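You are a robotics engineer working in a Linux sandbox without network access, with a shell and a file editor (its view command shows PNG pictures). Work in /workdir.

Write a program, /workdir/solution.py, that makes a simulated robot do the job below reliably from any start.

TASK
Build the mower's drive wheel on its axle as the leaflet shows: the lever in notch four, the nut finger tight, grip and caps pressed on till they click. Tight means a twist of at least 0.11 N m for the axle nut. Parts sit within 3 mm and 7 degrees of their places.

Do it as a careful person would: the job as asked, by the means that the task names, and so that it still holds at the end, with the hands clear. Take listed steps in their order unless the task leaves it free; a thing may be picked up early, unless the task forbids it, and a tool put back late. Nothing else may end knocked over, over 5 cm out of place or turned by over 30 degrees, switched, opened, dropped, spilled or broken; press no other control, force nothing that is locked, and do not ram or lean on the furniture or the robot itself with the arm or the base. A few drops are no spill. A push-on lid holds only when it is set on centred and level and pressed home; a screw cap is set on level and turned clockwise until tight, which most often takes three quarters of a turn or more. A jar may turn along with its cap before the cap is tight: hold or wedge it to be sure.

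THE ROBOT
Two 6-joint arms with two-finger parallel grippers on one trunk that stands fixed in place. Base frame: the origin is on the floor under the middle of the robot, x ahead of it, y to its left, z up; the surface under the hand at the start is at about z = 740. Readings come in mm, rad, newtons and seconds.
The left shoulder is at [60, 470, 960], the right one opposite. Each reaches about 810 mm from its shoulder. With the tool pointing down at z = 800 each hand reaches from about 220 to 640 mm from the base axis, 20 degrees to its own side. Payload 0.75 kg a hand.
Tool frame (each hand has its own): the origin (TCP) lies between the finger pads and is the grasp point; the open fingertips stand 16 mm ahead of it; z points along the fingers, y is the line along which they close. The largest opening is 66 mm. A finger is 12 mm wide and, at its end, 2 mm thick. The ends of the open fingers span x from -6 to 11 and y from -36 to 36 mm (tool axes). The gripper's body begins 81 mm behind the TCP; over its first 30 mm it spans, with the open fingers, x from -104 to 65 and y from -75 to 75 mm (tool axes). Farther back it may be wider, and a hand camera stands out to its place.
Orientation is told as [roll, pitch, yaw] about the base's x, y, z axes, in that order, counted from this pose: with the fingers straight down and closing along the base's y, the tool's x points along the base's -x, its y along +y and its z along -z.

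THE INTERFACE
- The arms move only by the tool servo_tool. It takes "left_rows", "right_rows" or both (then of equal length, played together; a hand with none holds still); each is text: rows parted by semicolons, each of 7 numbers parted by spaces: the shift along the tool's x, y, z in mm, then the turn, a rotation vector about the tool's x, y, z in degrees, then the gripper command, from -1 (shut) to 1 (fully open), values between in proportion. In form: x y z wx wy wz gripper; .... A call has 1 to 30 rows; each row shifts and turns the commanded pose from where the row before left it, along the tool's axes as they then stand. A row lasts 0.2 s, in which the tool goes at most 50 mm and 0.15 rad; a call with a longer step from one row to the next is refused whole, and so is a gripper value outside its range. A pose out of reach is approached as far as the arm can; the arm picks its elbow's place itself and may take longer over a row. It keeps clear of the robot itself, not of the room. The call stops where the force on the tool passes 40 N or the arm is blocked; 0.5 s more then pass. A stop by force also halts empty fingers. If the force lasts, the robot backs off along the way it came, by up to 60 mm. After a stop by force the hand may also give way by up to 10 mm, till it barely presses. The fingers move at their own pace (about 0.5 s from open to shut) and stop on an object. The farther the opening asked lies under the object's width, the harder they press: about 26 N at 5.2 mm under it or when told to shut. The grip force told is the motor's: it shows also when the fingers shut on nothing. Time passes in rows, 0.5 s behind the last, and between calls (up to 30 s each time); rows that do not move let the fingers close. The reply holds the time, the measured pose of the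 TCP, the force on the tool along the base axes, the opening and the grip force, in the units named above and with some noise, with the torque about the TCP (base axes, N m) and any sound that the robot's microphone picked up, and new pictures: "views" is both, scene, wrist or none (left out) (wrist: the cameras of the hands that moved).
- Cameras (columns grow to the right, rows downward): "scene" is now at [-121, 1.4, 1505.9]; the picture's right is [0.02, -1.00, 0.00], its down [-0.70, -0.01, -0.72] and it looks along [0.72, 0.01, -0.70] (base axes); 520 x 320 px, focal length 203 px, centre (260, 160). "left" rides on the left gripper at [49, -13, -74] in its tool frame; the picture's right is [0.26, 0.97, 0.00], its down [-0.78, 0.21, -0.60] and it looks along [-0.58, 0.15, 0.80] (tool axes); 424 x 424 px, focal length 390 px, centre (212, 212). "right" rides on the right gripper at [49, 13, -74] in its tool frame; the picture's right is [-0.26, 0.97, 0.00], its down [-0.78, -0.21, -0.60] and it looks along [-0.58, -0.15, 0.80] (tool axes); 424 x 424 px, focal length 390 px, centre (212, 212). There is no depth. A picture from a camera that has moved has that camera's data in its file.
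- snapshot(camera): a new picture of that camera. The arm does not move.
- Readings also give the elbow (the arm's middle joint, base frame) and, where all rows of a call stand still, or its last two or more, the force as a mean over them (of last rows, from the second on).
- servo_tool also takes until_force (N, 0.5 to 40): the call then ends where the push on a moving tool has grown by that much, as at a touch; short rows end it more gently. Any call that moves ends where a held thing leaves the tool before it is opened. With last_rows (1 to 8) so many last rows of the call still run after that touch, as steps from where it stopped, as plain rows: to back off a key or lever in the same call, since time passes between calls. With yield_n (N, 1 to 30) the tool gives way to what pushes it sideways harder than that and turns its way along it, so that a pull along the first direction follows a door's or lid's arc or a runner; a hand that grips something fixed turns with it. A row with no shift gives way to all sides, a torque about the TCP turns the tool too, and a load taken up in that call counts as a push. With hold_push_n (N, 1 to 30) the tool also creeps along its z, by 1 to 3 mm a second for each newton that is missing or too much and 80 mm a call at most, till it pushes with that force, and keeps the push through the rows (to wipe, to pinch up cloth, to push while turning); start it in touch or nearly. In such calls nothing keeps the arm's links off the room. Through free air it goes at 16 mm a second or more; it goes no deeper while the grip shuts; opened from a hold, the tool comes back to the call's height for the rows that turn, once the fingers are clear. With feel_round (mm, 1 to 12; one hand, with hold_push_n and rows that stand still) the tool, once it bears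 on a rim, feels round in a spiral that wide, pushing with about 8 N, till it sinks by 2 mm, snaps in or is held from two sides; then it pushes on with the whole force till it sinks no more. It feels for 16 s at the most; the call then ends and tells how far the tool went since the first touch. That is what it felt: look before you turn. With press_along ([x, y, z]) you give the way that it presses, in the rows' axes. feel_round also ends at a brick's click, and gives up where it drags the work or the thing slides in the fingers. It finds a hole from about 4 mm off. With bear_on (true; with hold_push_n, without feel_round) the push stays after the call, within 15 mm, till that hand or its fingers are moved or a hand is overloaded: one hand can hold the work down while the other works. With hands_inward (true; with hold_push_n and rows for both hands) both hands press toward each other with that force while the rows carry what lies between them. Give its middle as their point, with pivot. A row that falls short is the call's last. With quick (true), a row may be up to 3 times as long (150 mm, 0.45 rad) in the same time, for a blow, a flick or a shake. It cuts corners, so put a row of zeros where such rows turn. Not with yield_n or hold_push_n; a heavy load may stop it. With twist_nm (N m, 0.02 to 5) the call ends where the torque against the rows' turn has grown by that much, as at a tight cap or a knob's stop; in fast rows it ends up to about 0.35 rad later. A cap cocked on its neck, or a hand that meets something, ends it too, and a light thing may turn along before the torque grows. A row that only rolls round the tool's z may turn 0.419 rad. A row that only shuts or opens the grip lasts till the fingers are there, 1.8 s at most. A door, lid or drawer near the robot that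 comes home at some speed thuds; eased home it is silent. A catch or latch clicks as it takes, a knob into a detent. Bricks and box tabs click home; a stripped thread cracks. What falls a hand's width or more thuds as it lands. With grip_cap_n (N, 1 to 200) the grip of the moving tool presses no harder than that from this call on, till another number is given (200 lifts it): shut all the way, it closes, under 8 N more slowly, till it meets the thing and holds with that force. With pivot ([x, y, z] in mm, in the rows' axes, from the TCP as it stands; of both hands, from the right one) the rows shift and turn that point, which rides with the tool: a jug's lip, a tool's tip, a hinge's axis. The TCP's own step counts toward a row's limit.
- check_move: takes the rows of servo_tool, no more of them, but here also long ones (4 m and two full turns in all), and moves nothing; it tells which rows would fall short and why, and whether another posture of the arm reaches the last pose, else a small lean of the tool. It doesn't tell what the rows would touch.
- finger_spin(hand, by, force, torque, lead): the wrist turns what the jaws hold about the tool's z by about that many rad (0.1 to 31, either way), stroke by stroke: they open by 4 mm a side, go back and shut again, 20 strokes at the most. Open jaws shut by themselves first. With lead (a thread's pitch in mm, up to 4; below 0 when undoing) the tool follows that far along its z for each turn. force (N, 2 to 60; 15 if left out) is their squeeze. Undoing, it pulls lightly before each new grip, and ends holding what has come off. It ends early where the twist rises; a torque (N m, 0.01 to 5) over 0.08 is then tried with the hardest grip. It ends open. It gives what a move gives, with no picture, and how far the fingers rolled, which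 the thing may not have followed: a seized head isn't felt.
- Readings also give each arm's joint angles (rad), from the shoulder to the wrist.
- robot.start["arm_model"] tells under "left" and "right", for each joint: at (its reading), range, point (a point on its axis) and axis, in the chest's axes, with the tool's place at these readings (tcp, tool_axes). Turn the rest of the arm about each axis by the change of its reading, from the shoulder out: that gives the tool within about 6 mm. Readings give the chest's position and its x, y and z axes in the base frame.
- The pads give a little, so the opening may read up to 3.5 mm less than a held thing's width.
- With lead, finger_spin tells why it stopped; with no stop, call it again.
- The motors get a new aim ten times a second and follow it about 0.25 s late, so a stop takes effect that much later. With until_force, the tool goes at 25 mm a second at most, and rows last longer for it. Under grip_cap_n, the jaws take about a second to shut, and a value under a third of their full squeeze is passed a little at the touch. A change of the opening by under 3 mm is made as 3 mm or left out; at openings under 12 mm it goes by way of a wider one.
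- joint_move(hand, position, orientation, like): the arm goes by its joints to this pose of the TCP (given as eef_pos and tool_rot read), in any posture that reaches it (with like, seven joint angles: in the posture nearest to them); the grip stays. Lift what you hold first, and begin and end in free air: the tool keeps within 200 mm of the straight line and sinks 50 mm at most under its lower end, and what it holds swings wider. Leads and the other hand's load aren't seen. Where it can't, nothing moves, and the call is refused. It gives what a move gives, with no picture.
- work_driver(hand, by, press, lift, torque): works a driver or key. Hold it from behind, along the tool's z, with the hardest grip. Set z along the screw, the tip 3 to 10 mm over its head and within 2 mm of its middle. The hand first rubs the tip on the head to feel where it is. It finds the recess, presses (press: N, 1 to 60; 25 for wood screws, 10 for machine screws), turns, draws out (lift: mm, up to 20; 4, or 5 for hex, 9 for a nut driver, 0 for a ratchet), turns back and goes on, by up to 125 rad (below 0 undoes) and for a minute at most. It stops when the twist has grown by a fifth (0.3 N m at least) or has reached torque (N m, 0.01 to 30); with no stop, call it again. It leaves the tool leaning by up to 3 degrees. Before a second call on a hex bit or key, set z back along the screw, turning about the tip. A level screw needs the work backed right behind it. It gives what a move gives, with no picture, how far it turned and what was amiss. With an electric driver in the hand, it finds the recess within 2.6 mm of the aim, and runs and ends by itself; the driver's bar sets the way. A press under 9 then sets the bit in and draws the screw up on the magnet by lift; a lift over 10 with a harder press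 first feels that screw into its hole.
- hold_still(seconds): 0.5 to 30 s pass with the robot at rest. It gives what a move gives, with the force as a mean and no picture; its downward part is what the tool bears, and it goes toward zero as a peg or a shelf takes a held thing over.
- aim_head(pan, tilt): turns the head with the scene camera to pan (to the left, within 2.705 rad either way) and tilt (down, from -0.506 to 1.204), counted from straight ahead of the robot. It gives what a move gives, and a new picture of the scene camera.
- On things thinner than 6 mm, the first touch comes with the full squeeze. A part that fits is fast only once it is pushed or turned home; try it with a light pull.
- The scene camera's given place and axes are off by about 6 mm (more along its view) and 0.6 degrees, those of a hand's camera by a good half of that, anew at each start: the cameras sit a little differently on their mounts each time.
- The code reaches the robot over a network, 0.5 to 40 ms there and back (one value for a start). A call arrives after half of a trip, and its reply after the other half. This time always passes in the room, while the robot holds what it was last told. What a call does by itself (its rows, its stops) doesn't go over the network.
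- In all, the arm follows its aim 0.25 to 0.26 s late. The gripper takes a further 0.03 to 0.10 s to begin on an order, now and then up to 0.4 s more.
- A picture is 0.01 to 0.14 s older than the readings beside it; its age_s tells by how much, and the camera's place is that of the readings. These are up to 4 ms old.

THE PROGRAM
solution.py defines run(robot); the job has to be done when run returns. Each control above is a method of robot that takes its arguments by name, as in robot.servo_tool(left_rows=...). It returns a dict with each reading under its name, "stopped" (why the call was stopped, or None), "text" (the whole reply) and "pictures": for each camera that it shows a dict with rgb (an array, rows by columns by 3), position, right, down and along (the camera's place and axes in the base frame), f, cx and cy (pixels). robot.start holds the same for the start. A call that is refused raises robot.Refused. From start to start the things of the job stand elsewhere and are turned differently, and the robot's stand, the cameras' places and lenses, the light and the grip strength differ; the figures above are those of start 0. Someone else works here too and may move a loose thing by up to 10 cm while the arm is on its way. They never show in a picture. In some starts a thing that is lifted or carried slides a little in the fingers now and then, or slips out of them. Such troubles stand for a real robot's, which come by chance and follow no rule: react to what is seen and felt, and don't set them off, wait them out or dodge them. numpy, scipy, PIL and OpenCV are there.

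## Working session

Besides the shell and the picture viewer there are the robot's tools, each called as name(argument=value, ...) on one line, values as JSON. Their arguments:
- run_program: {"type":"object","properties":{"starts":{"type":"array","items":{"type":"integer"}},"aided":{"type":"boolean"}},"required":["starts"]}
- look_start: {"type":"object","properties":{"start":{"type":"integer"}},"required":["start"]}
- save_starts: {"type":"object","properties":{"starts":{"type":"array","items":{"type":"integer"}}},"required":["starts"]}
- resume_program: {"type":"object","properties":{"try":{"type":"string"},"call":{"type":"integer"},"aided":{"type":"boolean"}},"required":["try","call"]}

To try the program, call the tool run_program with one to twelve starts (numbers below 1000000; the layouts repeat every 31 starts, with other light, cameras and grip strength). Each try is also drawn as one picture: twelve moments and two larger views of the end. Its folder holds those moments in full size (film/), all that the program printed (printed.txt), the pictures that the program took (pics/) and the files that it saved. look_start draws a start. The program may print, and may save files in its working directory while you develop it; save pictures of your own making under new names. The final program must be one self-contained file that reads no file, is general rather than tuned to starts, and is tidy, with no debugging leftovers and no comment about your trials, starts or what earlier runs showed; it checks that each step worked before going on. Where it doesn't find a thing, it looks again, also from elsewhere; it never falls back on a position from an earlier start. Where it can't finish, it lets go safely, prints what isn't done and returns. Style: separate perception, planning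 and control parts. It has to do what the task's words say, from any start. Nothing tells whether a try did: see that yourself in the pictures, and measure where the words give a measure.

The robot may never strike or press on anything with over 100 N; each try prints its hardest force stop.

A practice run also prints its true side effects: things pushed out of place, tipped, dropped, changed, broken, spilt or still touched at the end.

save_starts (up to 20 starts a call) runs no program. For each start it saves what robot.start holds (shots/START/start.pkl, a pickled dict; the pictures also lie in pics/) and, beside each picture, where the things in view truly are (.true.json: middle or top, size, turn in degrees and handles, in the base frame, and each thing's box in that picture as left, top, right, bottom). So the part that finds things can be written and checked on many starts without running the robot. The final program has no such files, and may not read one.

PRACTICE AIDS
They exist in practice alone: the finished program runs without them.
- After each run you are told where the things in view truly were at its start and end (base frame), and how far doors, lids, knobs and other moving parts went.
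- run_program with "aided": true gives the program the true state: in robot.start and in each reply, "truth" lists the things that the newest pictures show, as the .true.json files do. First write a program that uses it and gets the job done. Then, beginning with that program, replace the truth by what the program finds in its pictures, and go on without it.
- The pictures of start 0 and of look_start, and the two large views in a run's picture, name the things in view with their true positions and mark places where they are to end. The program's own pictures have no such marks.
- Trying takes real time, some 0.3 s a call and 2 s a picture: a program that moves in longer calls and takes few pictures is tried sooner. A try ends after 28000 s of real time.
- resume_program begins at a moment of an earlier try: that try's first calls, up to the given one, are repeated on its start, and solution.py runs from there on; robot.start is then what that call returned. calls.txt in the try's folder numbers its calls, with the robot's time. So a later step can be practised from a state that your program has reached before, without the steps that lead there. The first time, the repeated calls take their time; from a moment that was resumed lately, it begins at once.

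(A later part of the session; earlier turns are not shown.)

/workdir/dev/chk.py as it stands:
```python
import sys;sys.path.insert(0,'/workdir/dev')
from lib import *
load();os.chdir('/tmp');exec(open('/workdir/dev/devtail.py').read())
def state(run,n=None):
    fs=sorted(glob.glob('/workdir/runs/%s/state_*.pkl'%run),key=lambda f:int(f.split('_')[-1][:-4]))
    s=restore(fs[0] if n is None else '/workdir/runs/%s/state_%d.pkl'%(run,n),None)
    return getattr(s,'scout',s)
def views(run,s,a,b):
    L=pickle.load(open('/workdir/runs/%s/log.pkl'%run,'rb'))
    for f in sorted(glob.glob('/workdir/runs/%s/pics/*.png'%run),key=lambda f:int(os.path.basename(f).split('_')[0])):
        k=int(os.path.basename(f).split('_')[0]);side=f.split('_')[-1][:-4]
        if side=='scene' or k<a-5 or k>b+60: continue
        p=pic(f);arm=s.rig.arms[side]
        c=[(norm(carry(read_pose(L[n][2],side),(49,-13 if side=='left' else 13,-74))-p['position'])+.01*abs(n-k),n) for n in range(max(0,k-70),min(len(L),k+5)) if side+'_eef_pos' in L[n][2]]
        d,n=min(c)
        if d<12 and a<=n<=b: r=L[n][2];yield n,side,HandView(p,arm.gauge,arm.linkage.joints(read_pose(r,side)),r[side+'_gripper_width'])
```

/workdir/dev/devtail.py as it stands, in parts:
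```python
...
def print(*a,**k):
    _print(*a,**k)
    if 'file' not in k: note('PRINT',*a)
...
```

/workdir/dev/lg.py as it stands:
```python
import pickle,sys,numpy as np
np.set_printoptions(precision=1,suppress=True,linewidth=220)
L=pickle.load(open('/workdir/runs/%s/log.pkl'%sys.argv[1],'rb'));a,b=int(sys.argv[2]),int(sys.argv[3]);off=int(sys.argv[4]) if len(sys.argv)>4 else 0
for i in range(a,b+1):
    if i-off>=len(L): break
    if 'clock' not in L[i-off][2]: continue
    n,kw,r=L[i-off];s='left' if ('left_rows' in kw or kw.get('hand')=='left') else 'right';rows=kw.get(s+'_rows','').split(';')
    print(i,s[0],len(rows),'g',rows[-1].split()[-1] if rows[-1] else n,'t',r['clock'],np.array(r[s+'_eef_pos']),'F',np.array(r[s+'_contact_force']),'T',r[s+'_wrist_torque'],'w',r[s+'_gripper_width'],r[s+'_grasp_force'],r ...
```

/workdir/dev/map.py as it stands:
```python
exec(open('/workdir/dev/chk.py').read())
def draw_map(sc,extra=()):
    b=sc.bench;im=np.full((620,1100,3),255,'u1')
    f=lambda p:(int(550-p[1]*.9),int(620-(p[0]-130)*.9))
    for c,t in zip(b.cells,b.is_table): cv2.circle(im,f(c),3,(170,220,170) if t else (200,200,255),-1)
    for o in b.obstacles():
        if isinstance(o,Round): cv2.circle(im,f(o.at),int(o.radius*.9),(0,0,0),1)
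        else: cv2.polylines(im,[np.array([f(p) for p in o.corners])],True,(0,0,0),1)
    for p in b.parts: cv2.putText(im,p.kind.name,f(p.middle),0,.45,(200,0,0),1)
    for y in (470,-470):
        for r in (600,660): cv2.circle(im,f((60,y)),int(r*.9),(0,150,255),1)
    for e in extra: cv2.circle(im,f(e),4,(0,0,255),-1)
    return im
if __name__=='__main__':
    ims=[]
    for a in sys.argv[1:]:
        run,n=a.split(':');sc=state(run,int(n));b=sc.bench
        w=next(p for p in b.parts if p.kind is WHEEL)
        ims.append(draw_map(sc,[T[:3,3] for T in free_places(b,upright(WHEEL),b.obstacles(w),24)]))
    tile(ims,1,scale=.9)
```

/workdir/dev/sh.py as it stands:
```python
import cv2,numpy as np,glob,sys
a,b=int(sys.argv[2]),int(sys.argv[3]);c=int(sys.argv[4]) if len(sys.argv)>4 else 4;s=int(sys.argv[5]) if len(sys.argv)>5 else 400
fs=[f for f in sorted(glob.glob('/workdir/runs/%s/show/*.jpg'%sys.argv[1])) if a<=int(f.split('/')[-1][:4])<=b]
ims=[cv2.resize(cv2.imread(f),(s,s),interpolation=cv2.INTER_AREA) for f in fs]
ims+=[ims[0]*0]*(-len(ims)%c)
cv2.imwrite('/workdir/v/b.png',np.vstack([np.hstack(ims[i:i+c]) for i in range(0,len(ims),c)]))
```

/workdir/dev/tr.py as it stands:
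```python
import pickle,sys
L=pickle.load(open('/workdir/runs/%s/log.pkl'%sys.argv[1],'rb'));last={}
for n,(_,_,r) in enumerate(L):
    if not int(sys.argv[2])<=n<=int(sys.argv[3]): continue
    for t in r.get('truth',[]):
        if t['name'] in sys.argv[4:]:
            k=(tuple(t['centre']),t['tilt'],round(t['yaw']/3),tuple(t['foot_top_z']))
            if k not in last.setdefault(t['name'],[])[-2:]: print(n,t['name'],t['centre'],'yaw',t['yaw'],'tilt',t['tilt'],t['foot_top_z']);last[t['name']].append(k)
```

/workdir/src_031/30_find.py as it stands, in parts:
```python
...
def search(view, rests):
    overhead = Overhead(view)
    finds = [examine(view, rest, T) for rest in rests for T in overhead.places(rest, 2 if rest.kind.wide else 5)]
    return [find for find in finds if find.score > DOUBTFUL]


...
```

View /workdir/v/b.png

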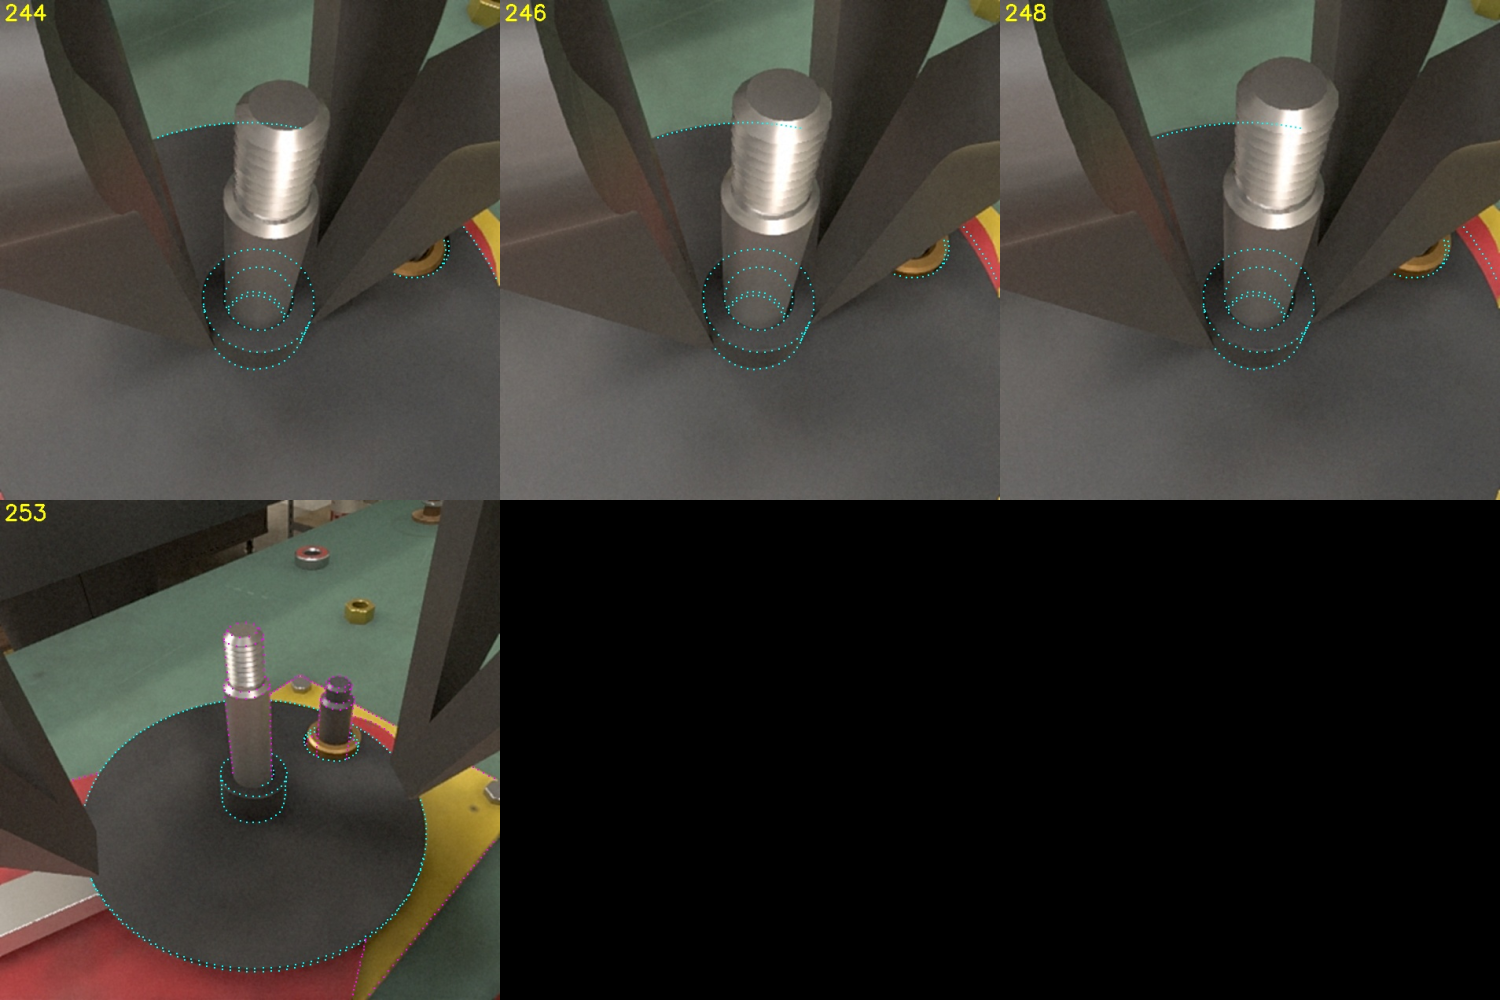

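```bash
cd /workdir && python3 dev/tr.py 032_start68 90 246 "height lever" | tail -12; python3 dev/tr.py 032_start68 170 226 "dust shield" | tail -32;  python3 dev/lg.py 032_start68 176 208 | cut -c1-170
```

```text
90 height lever [382.0, -177.0, 778.0] yaw -106.0 tilt 2 [764.0, 793.0]
92 height lever [382.0, -177.0, 773.0] yaw -106.0 tilt 2 [758.0, 788.0]
95 height lever [383.0, -177.0, 771.0] yaw -106.0 tilt 0 [758.0, 784.0]
178 height lever [383.0, -176.0, 779.0] yaw -106.0 tilt 6 [758.0, 801.0]
180 height lever [383.0, -177.0, 777.0] yaw -104.0 tilt 6 [757.0, 796.0]
243 height lever [384.0, -177.0, 777.0] yaw -104.0 tilt 4 [758.0, 796.0]
179 dust shield [333.0, -291.0, 780.0] yaw 74.0 tilt 1 [770.0, 789.0]
180 dust shield [395.0, -158.0, 849.0] yaw -129.0 tilt 14 [828.0, 870.0]
181 dust shield [400.0, -116.0, 858.0] yaw -88.0 tilt 11 [837.0, 879.0]
182 dust shield [400.0, -115.0, 859.0] yaw -88.0 tilt 11 [838.0, 880.0]
183 dust shield [401.0, -115.0, 859.0] yaw -88.0 tilt 11 [837.0, 880.0]
184 dust shield [401.0, -114.0, 866.0] yaw -88.0 tilt 11 [845.0, 887.0]
185 dust shield [401.0, -114.0, 867.0] yaw -88.0 tilt 11 [846.0, 888.0]
187 dust shield [402.0, -114.0, 872.0] yaw -88.0 tilt 11 [851.0, 893.0]
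188 dust shield [402.0, -114.0, 872.0] yaw -88.0 tilt 11 [851.0, 894.0]
189 dust shield [403.0, -114.0, 873.0] yaw -88.0 tilt 11 [852.0, 895.0]
190 dust shield [403.0, -114.0, 879.0] yaw -88.0 tilt 11 [858.0, 901.0]
191 dust shield [403.0, -114.0, 880.0] yaw -88.0 tilt 11 [858.0, 902.0]
192 dust shield [403.0, -113.0, 880.0] yaw -87.0 tilt 12 [859.0, 902.0]
193 dust shield [403.0, -113.0, 881.0] yaw -87.0 tilt 12 [859.0, 902.0]
194 dust shield [295.0, -301.0, 817.0] yaw 104.0 tilt 19 [784.0, 851.0]
195 dust shield [295.0, -301.0, 805.0] yaw 104.0 tilt 20 [771.0, 839.0]
196 dust shield [296.0, -301.0, 797.0] yaw 104.0 tilt 20 [763.0, 831.0]
197 dust shield [296.0, -301.0, 789.0] yaw 104.0 tilt 20 [755.0, 823.0]
198 dust shield [297.0, -301.0, 780.0] yaw 104.0 tilt 20 [746.0, 814.0]
199 dust shield [297.0, -301.0, 771.0] yaw 104.0 tilt 20 [737.0, 805.0]
200 dust shield [297.0, -301.0, 762.0] yaw 107.0 tilt 15 [734.0, 789.0]
201 dust shield [298.0, -301.0, 754.0] yaw 109.0 tilt 6 [738.0, 770.0]
202 dust shield [298.0, -301.0, 747.0] yaw 109.0 tilt 0 [740.0, 755.0]
203 dust shield [300.0, -299.0, 747.0] yaw 109.0 tilt 0 [740.0, 755.0]
204 dust shield [301.0, -299.0, 747.0] yaw 109.0 tilt 0 [740.0, 755.0]
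205 dust shield [302.0, -298.0, 748.0] yaw 109.0 tilt 0 [740.0, 755.0]
206 dust shield [302.0, -298.0, 747.0] yaw 109.0 tilt 0 [740.0, 755.0]
222 dust shield [301.0, -297.0, 748.0] yaw 109.0 tilt 0 [740.0, 755.0]
223 dust shield [300.0, -298.0, 753.0] yaw 109.0 tilt 1 [745.0, 761.0]
224 dust shield [299.0, -298.0, 782.0] yaw 109.0 tilt 1 [774.0, 790.0]
225 dust shield [300.0, -297.0, 782.0] yaw 109.0 tilt 1 [774.0, 790.0]
226 dust shield [398.0, -121.0, 858.0] yaw -94.0 tilt 1 [850.0, 867.0]
176 r 2 g -1.0000 t 344.4 [ 338.8 -290.2  760.7] F [-3.4 -0.7  1.3] T [-0.04, -0.02, 0.02] w 20.2 33.0 [0.517, 0.419, 0.0, 2.14, 0.159, 0.641, 0.85]
177 r 6 g -1.0000 t 346.1 [ 338.5 -290.7  767. ] F [ 0.7  0.  -3.7] T [0.03, -0.09, 0.02] w 20.2 32.7 [0.517, 0.401, 0.0, 2.138, 0.152, 0.663, 0.859]
178 r 8 g -1.0000 t 348.3 [ 335.7 -292.   792.6] F [ 0.7 -0.6 -8.3] T [-0.22, -0.02, -0.04] w 20.2 33.2 [0.517, 0.328, 0.0, 2.136, 0.134, 0.75, 0.885]
179 r 1 g joint_move t 349.4 [ 335.9 -292.1  792.9] F [ 0.7 -0.7 -9.4] T [-0.26, 0.04, -0.06] w 20.2 33.4 [0.517, 0.328, 0.0, 2.135, 0.134, 0.752, 0.885]
180 r 30 g -1.0000 t 355.9 [ 392.  -152.6  866.7] F [-3.5 -4.3 -1.4] T [0.08, 0.01, 0.0] w 20.9 32.3 [0.803, 0.452, 0.0, 1.599, -0.105, 1.052, -1.391]
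181 r 9 g -1.0000 t 358.2 [ 394.9 -110.8  875.4] F [-3.3 -5.   0.3] T [0.01, 0.04, -0.03] w 20.9 33.5 [0.88, 0.517, 0.0, 1.463, -0.164, 1.093, -2.004]
182 r 3 g -1.0000 t 360.3 [ 395.4 -109.9  876.4] F [ 2.4  2.1 -1.1] T [-0.08, 0.06, -0.03] w 20.9 33.1 [0.88, 0.517, 0.0, 1.457, -0.162, 1.096, -2.005]
183 r 3 g -1.0000 t 361.4 [ 395.8 -109.7  876.5] F [-0.2  1.1 -1.4] T [0.07, 0.06, 0.02] w 20.9 32.9 [0.88, 0.517, 0.0, 1.457, -0.164, 1.093, -2.005]
184 r 2 g -1.0000 t 362.3 [ 395.9 -109.7  884.2] F [-0.4 -1.4 -3.8] T [0.08, -0.08, -0.02] w 20.9 33.0 [0.88, 0.51, 0.0, 1.442, -0.162, 1.119, -2.009]
185 r 1 g -1.0000 t 363.0 [ 396.1 -109.6  884.6] F [-0.7 -0.1 -2.9] T [0.04, -0.06, -0.01] w 20.9 33.0 [0.88, 0.51, 0.0, 1.442, -0.162, 1.119, -2.009]
186 r 3 g -1.0000 t 364.9 [ 396.4 -109.6  885. ] F [-0.3 -0.5 -1.4] T [0.09, -0.04, 0.0] w 20.9 33.2 [0.88, 0.51, 0.0, 1.44, -0.164, 1.121, -2.009]
187 r 2 g -1.0000 t 365.8 [ 397.4 -109.5  889.7] F [ 0.1 -0.3 -3. ] T [0.1, -0.05, 0.0] w 20.9 32.8 [0.88, 0.504, 0.0, 1.433, -0.166, 1.133, -2.009]
188 r 1 g -1.0000 t 366.5 [ 397.5 -109.3  890.2] F [-0.5  0.7 -3.5] T [0.1, -0.05, -0.02] w 20.9 33.0 [0.88, 0.504, 0.0, 1.431, -0.166, 1.133, -2.009]
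189 r 3 g -1.0000 t 368.4 [ 398.  -109.   891.1] F [ 0.3  0.3 -0.6] T [-0.02, 0.06, -0.02] w 20.9 32.6 [0.88, 0.503, 0.0, 1.429, -0.168, 1.131, -2.009]
190 r 2 g -1.0000 t 369.3 [ 398.2 -109.2  897.3] F [-0.3  0.9 -2.2] T [0.08, -0.02, -0.04] w 20.9 32.5 [0.88, 0.494, 0.0, 1.424, -0.168, 1.143, -2.009]
191 r 1 g -1.0000 t 370.0 [ 398.3 -109.1  897.7] F [-0.7  0.1 -2.4] T [0.06, 0.01, -0.02] w 20.9 32.9 [0.88, 0.494, 0.0, 1.424, -0.168, 1.143, -2.009]
192 r 3 g -1.0000 t 371.8 [ 398.3 -108.3  898.3] F [ 1.5  2.6 -1.2] T [-0.04, 0.01, 0.02] w 20.9 33.3 [0.88, 0.492, 0.0, 1.422, -0.166, 1.141, -2.014]
193 r 1 g joint_move t 373.3 [ 398.3 -108.4  898.4] F [ 1.5  1.3 -0.5] T [0.0, -0.02, 0.01] w 20.9 32.9 [0.878, 0.492, 0.0, 1.422, -0.166, 1.141, -2.014]
194 r 30 g -1.0000 t 379.8 [ 294.  -296.8  835.6] F [ 2.6  3.6 -2. ] T [-0.06, 0.04, -0.04] w 20.9 33.3 [0.712, 0.023, 0.0, 2.402, -0.195, 0.592, 0.775]
195 r 2 g -1.0000 t 380.8 [ 293.7 -296.7  822.9] F [1.1 0.3 1.9] T [-0.05, 0.06, -0.03] w 20.9 33.1 [0.712, 0.061, 0.0, 2.417, -0.213, 0.534, 0.799]
196 r 6 g -1.0000 t 382.5 [ 294.2 -295.9  815. ] F [1.5 0.4 2.2] T [-0.06, 0.09, -0.03] w 20.9 33.1 [0.712, 0.089, 0.0, 2.421, -0.225, 0.503, 0.808]
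197 r 6 g -1.0000 t 384.2 [ 294.6 -296.   807. ] F [-0.2  0.9  1.3] T [-0.06, 0.02, -0.02] w 20.9 33.3 [0.712, 0.115, 0.0, 2.424, -0.239, 0.471, 0.824]
198 r 6 g -1.0000 t 385.9 [ 294.9 -295.7  798.1] F [0.8 0.3 2.7] T [-0.04, 0.05, -0.01] w 20.9 33.3 [0.712, 0.148, 0.0, 2.428, -0.255, 0.44, 0.838]
199 r 6 g -1.0000 t 387.6 [ 295.2 -295.4  789.1] F [1.5 0.8 1.5] T [-0.09, 0.06, 0.01] w 20.9 33.3 [0.712, 0.182, 0.0, 2.428, -0.272, 0.408, 0.859]
200 r 6 g -1.0000 t 389.3 [ 295.5 -295.   780.2] F [0.9 0.  2.2] T [-0.04, 0.07, -0.05] w 20.5 32.7 [0.712, 0.215, 0.0, 2.429, -0.297, 0.375, 0.885]
201 r 6 g -1.0000 t 391.1 [ 295.8 -294.8  772.5] F [2.1 0.2 3. ] T [0.0, 0.08, -0.03] w 20.2 33.1 [0.712, 0.243, 0.0, 2.431, -0.323, 0.346, 0.915]
202 r 6 g -1.0000 t 392.8 [ 295.8 -295.2  765.6] F [-1.7 -1.5  9.3] T [0.09, 0.12, -0.01] w 20.2 32.9 [0.712, 0.269, 0.0, 2.431, -0.349, 0.321, 0.941]
203 r 6 g -1.0000 t 394.5 [ 298.6 -293.4  764.8] F [-7.  -3.5 27.6] T [-0.14, 0.18, 0.01] w 20.2 33.0 [0.712, 0.274, 0.0, 2.431, -0.38, 0.302, 0.97]
204 r 3 g -1.0000 t 395.6 [ 299.1 -293.   764.9] F [ 0.6 -1.9  0.8] T [0.19, -0.03, -0.02] w 20.2 32.9 [0.714, 0.274, 0.0, 2.431, -0.393, 0.3, 0.988]
205 r 3 g -1.0000 t 396.7 [ 299.7 -292.3  765.1] F [0.3 0.7 0. ] T [-0.07, 0.03, -0.05] w 20.2 32.8 [0.714, 0.274, 0.0, 2.431, -0.394, 0.298, 0.99]
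206 r 2 g -0.1061 t 397.8 [ 300.  -291.9  765.3] F [-0.5 -1.1 -1.1] T [0.08, -0.02, -0.02] w 30.2 0.2 [0.717, 0.274, 0.0, 2.429, -0.41, 0.298, 1.007]
207 r 10 g -0.1061 t 400.3 [ 301.4 -292.9  815.6] F [-0.2  0.3 -3.3] T [0.06, -0.08, 0.01] w 30.2 0.2 [0.714, 0.094, 0.0, 2.416, -0.271, 0.476, 0.857]
208 r 1 g joint_move t 401.4 [ 301.7 -293.2  816.5] F [-0.2 -0.6 -3.3] T [0.09, -0.04, 0.0] w 30.2 0.1 [0.716, 0.094, 0.0, 2.41, -0.271, 0.489, 0.855]
```

```bash
cd /workdir && ./st 032_start72 "steel washer" | grep -v " aim " | head -90; python3 dev/tr.py 032_start72 560 830 "steel washer" | tail -32
```

```text
 664 CHECKPOINT steel washer
 664 steel washer left cost 3.9 lean 45.0 via None
 672 lower [2.7 -1.9 0.3] 0.6
 673 STOP the force on the tool passed its limit at 40 N (the readings are from after the stop)
 674 shut steel washer 0.0 off [1.1 0 7.4 0.7 1. 0.]
 674 PRINT the steel washer is not in the fingers, which stand at 0 mm
 681 closer steel washer [1. 14.] [346.9 259.4] 0.7 0.61
 683 closer steel washer [1. 14.] [346.9 259.4] 0.7 0.76
 683 rivals [(np.float64(0.71), 0.76, 1, 0.0, 348.0, 258.0), (np.float64(0.69), 0.7, 1, 0.0, 347.0, 259.0), (np.float64(0.66), 0.61, 1, 0.0, 348.0, 25
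 683 steel washer left cost 3.9 lean 45.0 via None
 689 lower [1.7 -1.1 2.] 1.4
 690 lower [1.7 -1.1 1.8] 2.1
 691 lower [0.5 -0.1 -0.5] 0.7
 692 STOP the held thing left the tool
 693 shut steel washer 0.0 off [0.3 0 5.7 0 0.1 0.2]
 693 PRINT the steel washer is not in the fingers, which stand at 0 mm
 700 closer steel washer [1. 14.] [347.3 258.9] 0.71 0.63
 702 closer steel washer [1. 14.] [347.3 258.9] 0.71 0.77
 702 rivals [(np.float64(0.73), 0.78, 1, 0.0, 347.0, 259.0), (np.float64(0.73), 0.77, 1, 0.0, 347.0, 259.0), (np.float64(0.7), 0.71, 1, 0.0, 347.0, 25
 702 steel washer left cost 3.9 lean 45.0 via None
 713 lower [1.8 -1.4 1.7] 1.9
 714 lower [1.6 -1.4 -0.1] 0.7
 715 STOP the held thing left the tool
 716 shut steel washer 0.0 off [2.1 0 6.1 0.2 0.9 -0.1]
 716 PRINT the steel washer is not in the fingers, which stand at 0 mm
 723 closer steel washer [1. 0.] [349. 258.] 0.78 0.44
 725 closer steel washer [1. 0.] [349. 258.] 0.78 0.0
 727 closer steel washer [1. 14.] [348.3 257.] 0.53 0.43
 729 closer steel washer [1. 14.] [348.3 257.] 0.53 0.5
 729 rivals [(np.float64(0.48), 0.53, 1, 0.0, 348.0, 257.0), (np.float64(0.47), 0.5, 1, 0.0, 348.0, 259.0), (np.float64(0.45), 0.43, 1, 0.0, 346.0, 25
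 729 steel washer left cost 3.9 lean 45.0 via None
 736 lower [-0.9 0.6 -0.3] 1.1
 737 shut steel washer 20.5 off [-0.8 0 -1.3 0.3 -1.4 -0.2]
 739 held 0.62 197 20.5 [0.8 0.1 -2. -0.1 2.8 -0.1]
 742 PRINT the steel washer is not in the fingers, which stand at 2 mm
 750 built steel washer 0.51 0.31 101 [0.1 -0.4 -1.1 4.3 4.3 -0.]
 750 TRUTH [492.0, -71.0, 814.0] yaw 105.0 tilt 90 z 63.0
 752 built steel washer 0.39 0.19 100 [-0.3 -0.1 0.2 0.3 -2.3 0.]
 752 TRUTH [492.0, -71.0, 814.0] yaw 105.0 tilt 90 z 63.0
 756 built steel washer 0.51 0.31 80 [-0.2 -0.2 -0.8 2.4 1.2 0.]
 756 TRUTH [492.0, -71.0, 814.0] yaw 105.0 tilt 90 z 63.0
 760 closer steel washer [0. 11.] [272. 128.] 0.75 0.0
 764 closer steel washer [0. 11.] [412.9 -153.5] 0.56 0.0
 766 closer steel washer [0. 82.] [440.6 -112.4] 0.49 0.0
 770 closer steel washer [0. 82.] [533.9 -157.8] 0.53 0.45
 772 closer steel washer [0. 82.] [533.9 -157.8] 0.53 0.31
 774 closer steel washer [0. 82.] [492. -166.3] 0.47 0.47
 776 closer steel washer [0. 82.] [492. -166.3] 0.47 0.0
 778 closer steel washer [0. 39.] [543. -208.7] 0.47 0.0
 780 closer steel washer [0. 39.] [489.9 -213.3] 0.45 0.0
 780 rivals [(np.float64(0.51), 0.51, 0, 0.0, 435.0, -40.0), (np.float64(0.5), 0.5, 1, 63.3, 516.0, -121.0), (np.float64(0.43), 0.53, 0, 71.3, 534.0, 
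 780 steel washer right cost 3.3 lean 52.0 via None
 783 PRINT the steel washer is not where it was
 790 closer steel washer [0. 82.] [489.7 -51.] 0.58 0.37
 792 closer steel washer [0. 82.] [450.2 -144.9] 0.53 0.28
 794 closer steel washer [0. 82.] [489.7 -51.] 0.58 0.28
 796 closer steel washer [0. 82.] [480.2 -55.1] 0.45 0.35
 798 closer steel washer [0. 82.] [449.9 -31.2] 0.58 0.28
 800 closer steel washer [0. 82.] [477. -52.9] 0.6 0.0
 802 closer steel washer [0. 39.] [465.5 -218.3] 0.45 0.0
 804 closer steel washer [0. 82.] [449.9 -31.2] 0.58 0.0
 806 closer steel washer [0. 82.] [441. -96.4] 0.5 0.0
 810 PRINT the steel washer is not found
 812 built steel washer 0.51 0.31 58 [0.1 -1.1 0.1 -31.8 -33.2 0.4]
 812 TRUTH [492.0, -71.0, 814.0] yaw 105.0 tilt 90 z 63.0
 814 built steel washer 0.52 0.52 72 [0. 0 2.8 0.3 -0.7 0.]
 814 TRUTH [492.0, -71.0, 814.0] yaw 105.0 tilt 90 z 63.0
 816 built steel washer 0.51 0.31 66 [-1. 0.9 0.6 45.7 -0.3 -0.8]
 816 TRUTH [492.0, -71.0, 814.0] yaw 105.0 tilt 90 z 63.0
 818 closer steel washer [0. 82.] [491.8 -168.8] 0.5 0.0
 820 closer steel washer [0. 74.] [496.8 -157.6] 0.66 0.0
 826 closer steel washer [0. 11.] [279.5 -31.] 0.58 0.16
 826 ack (most recent call last):
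 try: _run(Spy(robot))
 job.build(left[0])
 self.recover(step, troubles)
 self.scout.hunt(views, seat if near is None else near)
 view = self.look_closer(search, doubtful[0])
 search.check(find, view)
 self.finds += [closer] * (closer.score > FAINT + 0.05)
TypeError: can't multiply sequence by non-int of type 'numpy.bool'
664 steel washer [350.0, 255.0, 755.0] yaw -90.0 tilt 0 [754.0, 756.0]
673 steel washer [349.0, 256.0, 755.0] yaw -86.0 tilt 2 [754.0, 757.0]
674 steel washer [349.0, 256.0, 755.0] yaw -86.0 tilt 0 [754.0, 756.0]
692 steel washer [350.0, 256.0, 756.0] yaw -92.0 tilt 3 [754.0, 758.0]
693 steel washer [350.0, 256.0, 756.0] yaw -92.0 tilt 4 [754.0, 758.0]
694 steel washer [350.0, 256.0, 755.0] yaw -92.0 tilt 0 [754.0, 756.0]
715 steel washer [352.0, 254.0, 759.0] yaw -122.0 tilt 36 [752.0, 767.0]
716 steel washer [352.0, 254.0, 759.0] yaw -122.0 tilt 38 [752.0, 767.0]
717 steel washer [352.0, 254.0, 760.0] yaw -122.0 tilt 39 [752.0, 767.0]
718 steel washer [351.0, 253.0, 758.0] yaw -127.0 tilt 26 [750.0, 765.0]
737 steel washer [351.0, 254.0, 758.0] yaw -127.0 tilt 27 [750.0, 766.0]
738 steel washer [350.0, 254.0, 763.0] yaw -127.0 tilt 27 [755.0, 771.0]
739 steel washer [350.0, 255.0, 791.0] yaw -127.0 tilt 28 [783.0, 799.0]
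740 steel washer [350.0, 255.0, 791.0] yaw -127.0 tilt 28 [784.0, 799.0]
741 steel washer [477.0, 2.0, 855.0] yaw -66.0 tilt 81 [842.0, 868.0]
742 steel washer [496.0, -107.0, 845.0] yaw -66.0 tilt 92 [830.0, 860.0]
743 steel washer [497.0, -106.0, 844.0] yaw -65.0 tilt 92 [829.0, 859.0]
744 steel washer [497.0, -106.0, 844.0] yaw -65.0 tilt 93 [829.0, 859.0]
745 steel washer [492.0, -71.0, 814.0] yaw 105.0 tilt 91 [803.0, 824.0]
746 steel washer [492.0, -71.0, 814.0] yaw 105.0 tilt 90 [803.0, 824.0]
```

```bash
cd /workdir && python3 dev/lg.py 032_start72 666 675 | cut -c1-170; python3 dev/lg.py 032_start72 688 694 | cut -c1-170; sed -n '/CHECKPOINT steel washer/,/ 695 /p' runs/032_start72/notes.txt | grep "line up\|confirm\|lower"; python3 dev/map.py 032_start72:664 >/dev/null 2>&1; cp v/b.png v/map.png; python3 dev/sh.py 032_start72 664 745 4 400;  ./st 029_start41 "steel washer" | head -12
```

```text
666 r 24 g 1.0000 t 1193.4 [ 255.8 -473.9  968.8] F [3.4 0.9 0.9] T [0.06, 0.11, 0.02] w 66.1 0.1 [0.009, -0.487, 0.0, 2.344, -0.028, 1.306, 0.04]
667 l 1 g joint_move t 1194.2 [261.6 462.3 971. ] F [-1.6 -0.5 -1.4] T [0.0, -0.02, 0.01] w 65.4 0.2 [0.0, -0.52, 0.0, 2.36, 0.042, 1.255, 0.019]
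668 l 25 g 1.0000 t 1199.8 [358.1 243.4 801.7] F [-4.1  3.8  1.6] T [0.05, 0.09, 0.02] w 65.4 0.1 [0.62, 0.833, 0.0, 1.339, 0.056, 1.716, 0.012]
669 l 2 g 0.0303 t 1201.0 [359.3 242.4 800.6] F [ 0.7 -0.4  0.6] T [0.08, 0.1, -0.03] w 33.4 0.1 [0.621, 0.833, 0.0, 1.339, 0.056, 1.705, 0.012]
670 l 7 g 0.0303 t 1203.0 [357.7 242.3 771.6] F [-3.9  2.2  1.1] T [0.06, 0.07, -0.03] w 33.4 0.1 [0.623, 0.897, 0.0, 1.328, 0.058, 1.662, 0.021]
671 l 3 g 0.0303 t 1204.1 [359.8 240.7 770.6] F [-1.9  0.8 -2.3] T [0.0, 0.04, -0.05] w 33.4 0.1 [0.623, 0.895, 0.0, 1.325, 0.056, 1.649, 0.021]
672 l 6 g 0.0303 t 1205.8 [358.4 241.9 761.9] F [-1.8  1.5  0.6] T [-0.05, -0.03, 0.03] w 33.4 0.1 [0.623, 0.915, 0.0, 1.325, 0.056, 1.639, 0.021]
673 l 2 g -1.0000 t 1206.7 [360.8 240.7 765.4] F [ 0.4 -0.9  2. ] T [-0.02, -0.01, -0.02] w 0.0 23.2 [0.625, 0.909, 0.0, 1.318, 0.049, 1.644, 0.023]
674 l 1 g joint_move t 1207.5 [360.6 240.9 766.3] F [-3.6  2.4  0.2] T [-0.06, -0.09, -0.03] w 0.0 23.5 [0.625, 0.909, 0.0, 1.316, 0.049, 1.648, 0.023]
675 l 3 g -1.0000 t 1208.6 [361.  240.8 766.1] F [ 1.5 -1.4 -1.6] T [0.06, 0.07, 0.03] w 0.0 23.0 [0.625, 0.909, 0.0, 1.316, 0.049, 1.646, 0.023]
688 l 3 g 0.0303 t 1235.1 [359.4 241.2 771.5] F [-4.9  3.7  1.1] T [0.02, 0.08, 0.05] w 33.8 0.0 [0.623, 0.897, 0.0, 1.323, 0.054, 1.66, 0.019]
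689 l 7 g 0.0303 t 1237.1 [357.3 242.7 763.8] F [-0.5  1.9  1.4] T [0.03, 0.09, -0.03] w 33.8 0.0 [0.623, 0.918, 0.0, 1.319, 0.054, 1.655, 0.019]
690 l 2 g 0.0303 t 1238.0 [357.3 242.7 763.6] F [-1.   0.6  2.1] T [0.06, 0.11, -0.04] w 33.8 0.1 [0.623, 0.918, 0.0, 1.319, 0.054, 1.655, 0.019]
691 l 2 g 0.0303 t 1239.0 [356.  243.7 761.3] F [-3.2  3.1  0.7] T [-0.05, -0.08, 0.04] w 33.8 0.1 [0.623, 0.925, 0.0, 1.319, 0.054, 1.656, 0.019]
692 l 2 g -1.0000 t 1240.5 [359.5 242.1 765.7] F [-1.3  0.8  1.9] T [-0.05, -0.04, 0.01] w 0.0 23.6 [0.623, 0.916, 0.0, 1.312, 0.052, 1.66, 0.019]
693 l 1 g joint_move t 1241.2 [359.5 242.1 765.7] F [-0.4  1.2 -0.2] T [-0.08, -0.03, 0.02] w 0.0 23.1 [0.623, 0.916, 0.0, 1.312, 0.052, 1.66, 0.019]
694 l 3 g -1.0000 t 1242.4 [359.5 242.  765.8] F [-0.4  0.6 -0.8] T [-0.07, -0.04, 0.03] w 0.0 23.6 [0.623, 0.916, 0.0, 1.311, 0.052, 1.66, 0.019]
 668   confirm 0.71 0.71 [ 0.   0.5 -0.4]
 670     line up [ 2.3 -1.6] 0.0 0.0
 671     line up [-0.4  0.4] 0.0 -1.2622099852403608
 672     lower [ 2.7 -1.9  0.3] 0.6
 685   confirm 0.64 0.64 [-0.3  0.3 -0. ]
 687     line up [ 4.6 -3.6] 0.0 0.0
 688     line up [ 0.3 -0.3] 0.0 -0.15183731737749895
 689     lower [ 1.7 -1.1  2. ] 1.4
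 690     lower [ 1.7 -1.1  1.8] 2.1
 691     lower [ 0.5 -0.1 -0.5] 0.7
 704   confirm 0.65 0.65 [-0.3  0.1  0.1]
 706     line up [ 2.7 -1.9] 0.0 0.0
 707     line up [-1.4  0.7] 0.0 -1.791804358412037
 708     line up [ 1.1 -0. ] 0.0 0.399934571820836
 709     line up [-1.2  0.8] 0.0 -0.287847135091738
 710     line up [-1.1  0.7] 0.0 0.02064940714410568
 711     line up [ 0.9 -0.9] 0.0 1.7881624871663462
 713     lower [ 1.8 -1.4  1.7] 1.9
 714     lower [ 1.6 -1.4 -0.1] 0.7
 731   confirm 0.42 0.42 [ 0.4 -1.3  0.3]
 733     line up [ 3.4 -1.8] 0.0 0.0
 734     line up [-1.4  1.1] 0.0 1.246924836873518
 735     line up [ 0.5 -0.5] 0.0 3.415379673866596
 736     lower [-0.9  0.6 -0.3] 1.1
 783   confirm 0.15 0.0 [ 3.1 -1.5  0.1]

 691 CHECKPOINT steel washer
 691 steel washer left cost 3.9 lean 45.0 via None
 692 aim [0.2 0.3 0.7]
 694 aim [0 0.1 -0.]
 700 lower [-0.7 0.3 0.3] 1.6
 701 shut steel washer 19.9 off [-0.9 0 -0.3 0.2 -1.3 0.]
 703 held 0.68 163 19.9 [0.9 -0.6 0.8 -0.1 -1.4 -0.1]
 704 aim [-0.1 0 0.1]
 706 held 0.81 163 19.9 [-0.2 0.1 0.3 -0.1 0.2 -0.1]
 711 dipped 95 94.9 [0.8 -1. 14.2 -0.3 0 -0.4] [-0.1 0.5 1.4] 19.9 1281.7  => 95.0 t1
 713 slid 92.1 [0.4 0.7 11.4 0.4 0 -0.3] [-1. 2.7 0.5] 19.9 1283.3  => 92.0 t1
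```

View /workdir/v/b.png

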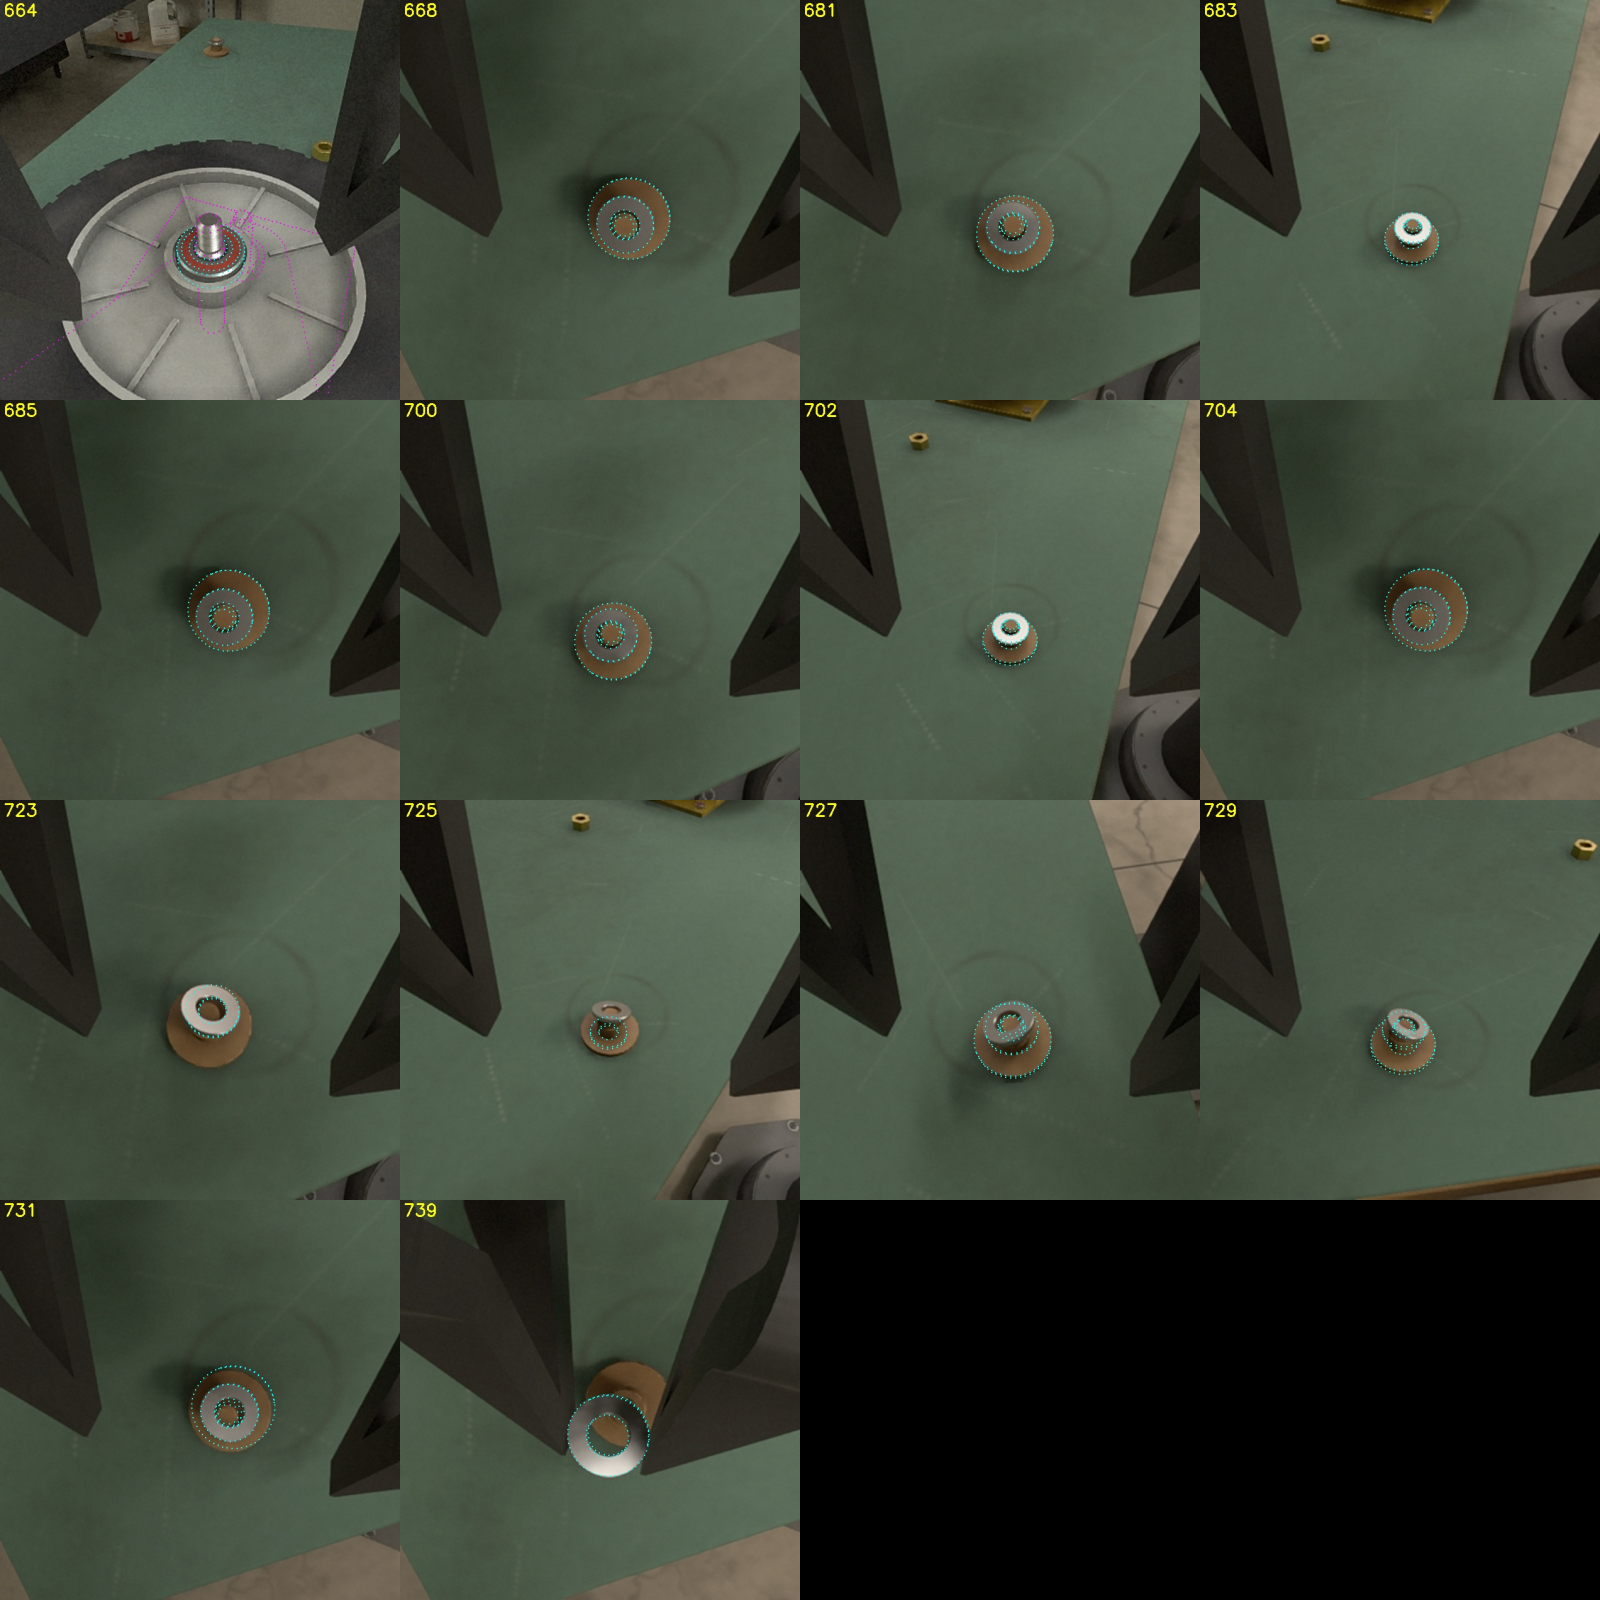

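```bash
cd /workdir && cat > dev/picks.py <<'E'
import glob,re,sys
for f in sorted(glob.glob('/workdir/runs/0[23][0-9]_start*/notes.txt')):
    if f.split('/')[-2]<'023': continue
    lean=None;low=None;L=open(f).read().split('\n')
    for i,l in enumerate(L):
        m=re.search(r'\d+ (.*) (left|right) cost .* lean (\S+) via',l)
        if m: lean=m.group(2)[0],float(m.group(3));name=m.group(1)
        if ' lower [' in l: low=l[l.index('['):l.index(']')+1]
        if ' shut ' in l and lean and re.search(sys.argv[1],l) and abs(lean[1])>=float(sys.argv[2]):
            nxt=next((x for x in L[i+1:i+3] if 'held' in x),'')
            print(f.split('/')[-2][2:],lean,low,re.sub(' +',' ',l[7:]).replace('shut ','')[:48],'|',re.sub(' +',' ',nxt[12:])[:42])
E
python3 dev/picks.py washer 25; grep "held\|shut\| cost" runs/032_start72/notes.txt | grep -A3 " left cost" | cut -c1-110 | head -30
```

```text
3_start10 ('l', 45.0) [ 2.1 -0.3 -0.8] steel washer 0.0 off [1.3 0. 6.8 0.3 0.9 0.5] | 
3_start10 ('l', 45.0) [ 2.2 -0.7 -0.5] steel washer 19.9 off [ 1.8 0. 1.6 1.2 0.2 -0.5] | 0.61 164 19.9 [-0.5 0.3 -0.2 0.1 -1.5 0.1]
3_start11 ('l', 30.0) [ 0.9 -1.7 -0.3] steel washer 20.0 off [ 1.8 0. 0.3 0. -0.2 0.3] | 0.61 165 20.0 [ 2.1 -0.4 -2.7 0.9 1.8 0.6]
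3_start14 ('l', 30.0) [-0.3 -0.2  0.5] steel washer 20.1 off [-0.4 -0. 0.4 -0.3 -0.8 0. | 0.71 147 20.1 [-0. 0.2 1.3 0. -0.3 0. ]
3_start19 ('r', 30.0) [-0.7 -0.7 -2.1] bronze washer 22.7 off [ 0. -0. -1.9 -0.2 -1.2 0 | 0.8 200 22.7 [-0.5 -0.3 0.4 0.1 0.4 0. ]
3_start3 ('l', -53.0) [ 0.5  0.2 -0.8] steel washer 19.9 off [-1.4 -0. -0.9 -0.7 0.6 1. | 0.79 169 19.9 [-0.1 -0.4 0.2 0. -0.8 -0. ]
3_start4 ('l', 38.0) [ 1.7 -1.  -0.8] steel washer 20.0 off [ 2.1 0. 0.6 0.3 -0.3 -0.1 | 0.61 175 20.0 [ 1.3 0.5 0. -0.1 0.3 -0. ]
3_start6 ('l', 30.0) [-0.7  0.6 -1.1] steel washer 20.7 off [-0.7 0. -1.3 0.2 -1.8 0.1 | 0.67 170 20.7 [ 0.5 -0.1 -0.4 -0. -0.2 -0.
3_start7 ('r', 30.0) [1.7 0.5 0.5] bronze washer 21.8 off [ 1.3 0. 1.3 0.1 -0.8 -0. | 0.81 173 21.8 [ 0.5 -0. 1.5 -0. -0.4 -0. ]
3_start9 ('l', 30.0) [-0.5  0.3 -0.2] steel washer 20.0 off [-0.7 0. -0.4 0.3 -1.5 0.1 | 0.56 173 20.0 [ 0.5 0.4 1.6 -0. -0.1 -0. ]
9_start16 ('l', 30.0) [ 1.8 -0.3 -0.7] steel washer 20.8 off [ 2.1 0. 0.4 0.3 -0.2 -0.1 | 0.75 164 20.8 [ 0. -0.2 -0.4 -0.1 -0.4 -0.
9_start18 ('l', 38.0) [ 0.  -0.3  0.3] steel washer 19.9 off [ 0.2 -0. 0.3 -0.1 -0.5 0. | 0.61 152 19.9 [ 0.7 -0.6 1.2 -0.1 -0. -0.1
9_start35 ('l', 38.0) [ 0.6  0.  -0.2] steel washer 20.4 off [ 0.5 0. 0. 0.1 -0.2 -0.1] | 0.63 179 20.4 [ 0.7 0.6 -0.7 -0. 0.6 -0. ]
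9_start41 ('l', 45.0) [-0.7  0.3  0.3] steel washer 19.9 off [-0.9 0. -0.3 0.2 -1.3 0.  | 0.68 163 19.9 [ 0.9 -0.6 0.8 -0.1 -1.4 -0.
9_start42 ('l', 30.0) [ 1.4 -2.8  0.3] steel washer 20.1 off [ 2.8 -0. 1.9 -0.1 -0.5 -0 | 0.78 166 20.1 [ 1.2 0.1 -1.4 0. -0.5 0. ]
1_start34 ('r', 45.0) [-2.2  0.7 -0.2] steel washer 19.9 off [ 0.2 -0. -0.3 -0.1 -0.1 - | 0.65 170 19.9 [ 0.5 -0. 0.3 -0.2 0.8 -0.2]
1_start37 ('l', 30.0) [-0.5 -0.5 -0.2] steel washer 20.2 off [-0.5 0. -0.4 0.3 -1.8 -0. | 0.68 178 20.2 [ 1.1 0.5 0.3 -0.1 0.2 -0.1]
1_start38 ('r', 30.0) [-0.2  0.1 -0.2] bronze washer 22.8 off [-0.3 -0. -0.3 -0.2 -0.9  | 0.78 194 22.8 [ 0.1 -0.1 -0.1 -0.1 0.8 -0.
1_start40 ('l', 30.0) [ 0.2 -0.4 -0.4] steel washer 19.9 off [ 0.5 0. -0.1 0.1 -0.8 0.1 | 0.72 159 19.9 [ 0.5 0.1 0.4 0. -0. 0. ]
1_start44 ('l', 30.0) [-0.2 -0.7  0.2] steel washer 20.2 off [-1. 0. -0.3 0.1 -1.3 0.3] | 0.66 153 20.2 [ 0.6 0.2 -1.1 -0.1 0.3 -0. 
2_start45 ('l', 30.0) [ 0.8 -0.   0.2] steel washer 20.8 off [ 0.1 0. 0.5 0.1 -1.8 0.3] | 0.69 164 20.8 [-0.1 -0.4 -0.1 0.2 -0.1 0.1
2_start50 ('r', 30.0) [ 0.6 -0.6  1.1] bronze washer 22.0 off [-0.6 0. 0.8 0.4 -0.9 -0. | 0.71 162 22.0 [ 0.7 -0.1 0.5 0. -0.6 0. ]
2_start62 ('r', -53.0) [-1.  -0.5 -1.3] bronze washer 22.8 off [-0.7 0. -2.5 -0.1 -1.7 - | 0.67 206 22.8 [ 0. -0.1 0.5 -0.3 -0.1 0.4]
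2_start65 ('r', -53.0) [-0.6  1.5  0.5] bronze washer 22.8 off [-1.7 0. -0.5 -0.6 -1. -1 | 0.72 187 22.8 [-0.5 0.3 0.6 0. -0.2 -0. ]
2_start69 ('r', -53.0) [3.3 0.3 0.3] bronze washer 22.8 off [ 1.4 0. 1.3 0.6 0.1 -0.9 | 0.73 197 22.8 [-0.3 -0.4 1. -0.4 -0.6 0.5]
2_start72 ('l', 45.0) [ 2.7 -1.9  0.3] steel washer 0.0 off [1.1 0. 7.4 0.7 1. 0. ] | 
2_start72 ('l', 45.0) [ 0.5 -0.1 -0.5] steel washer 0.0 off [0.3 0. 5.7 0. 0.1 0.2] | 
2_start72 ('l', 45.0) [ 1.6 -1.4 -0.1] steel washer 0.0 off [ 2.1 0. 6.1 0.2 0.9 -0.1] | 
2_start72 ('l', 45.0) [-0.9  0.6 -0.3] steel washer 20.5 off [-0.8 0. -1.3 0.3 -1.4 -0. | 0.62 197 20.5 [ 0.8 0.1 -2. -0.1 2.8 -0.1]
 373 spacer sleeve left cost 4.1 lean -43.0 via None
 383   shut spacer sleeve 16.3 off [-1.1  0.   2.   0.1 -0.   0.4]
 385   held 0.66 184 16.3 [ 0.4  0.  -0.5  0.2  1.5 -0.2]
 388   held 0.65 182 16.3 [ 0.   0.   0.4  0.2  1.1 -0.2]
--
 509 drive wheel left cost 7.1 lean -0.0 via [342.  56. 740.]
 509 ball bearing right cost 5.2 lean 22.0 via [ 482. -344.  740.]
 519   shut ball bearing 26.6 off [-2.9  0.  -0.1  0.  -0.7 -0.3]
 521   held 0.75 361 26.6 [ 1.   0.1  0.5 -0.  -0.  -0. ]
--
 664 steel washer left cost 3.9 lean 45.0 via None
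 674   shut steel washer 0.0 off [1.1 0.  7.4 0.7 1.  0. ]
 683 steel washer left cost 3.9 lean 45.0 via None
 692 STOP  the held thing left the tool
 693   shut steel washer 0.0 off [0.3 0.  5.7 0.  0.1 0.2]
 702 steel washer left cost 3.9 lean 45.0 via None
 715 STOP  the held thing left the tool
 716   shut steel washer 0.0 off [ 2.1  0.   6.1  0.2  0.9 -0.1]
 729 steel washer left cost 3.9 lean 45.0 via None
 737   shut steel washer 20.5 off [-0.8  0.  -1.3  0.3 -1.4 -0.2]
 739   held 0.62 197 20.5 [ 0.8  0.1 -2.  -0.1  2.8 -0.1]
 780 steel washer right cost 3.3 lean 52.0 via None
```

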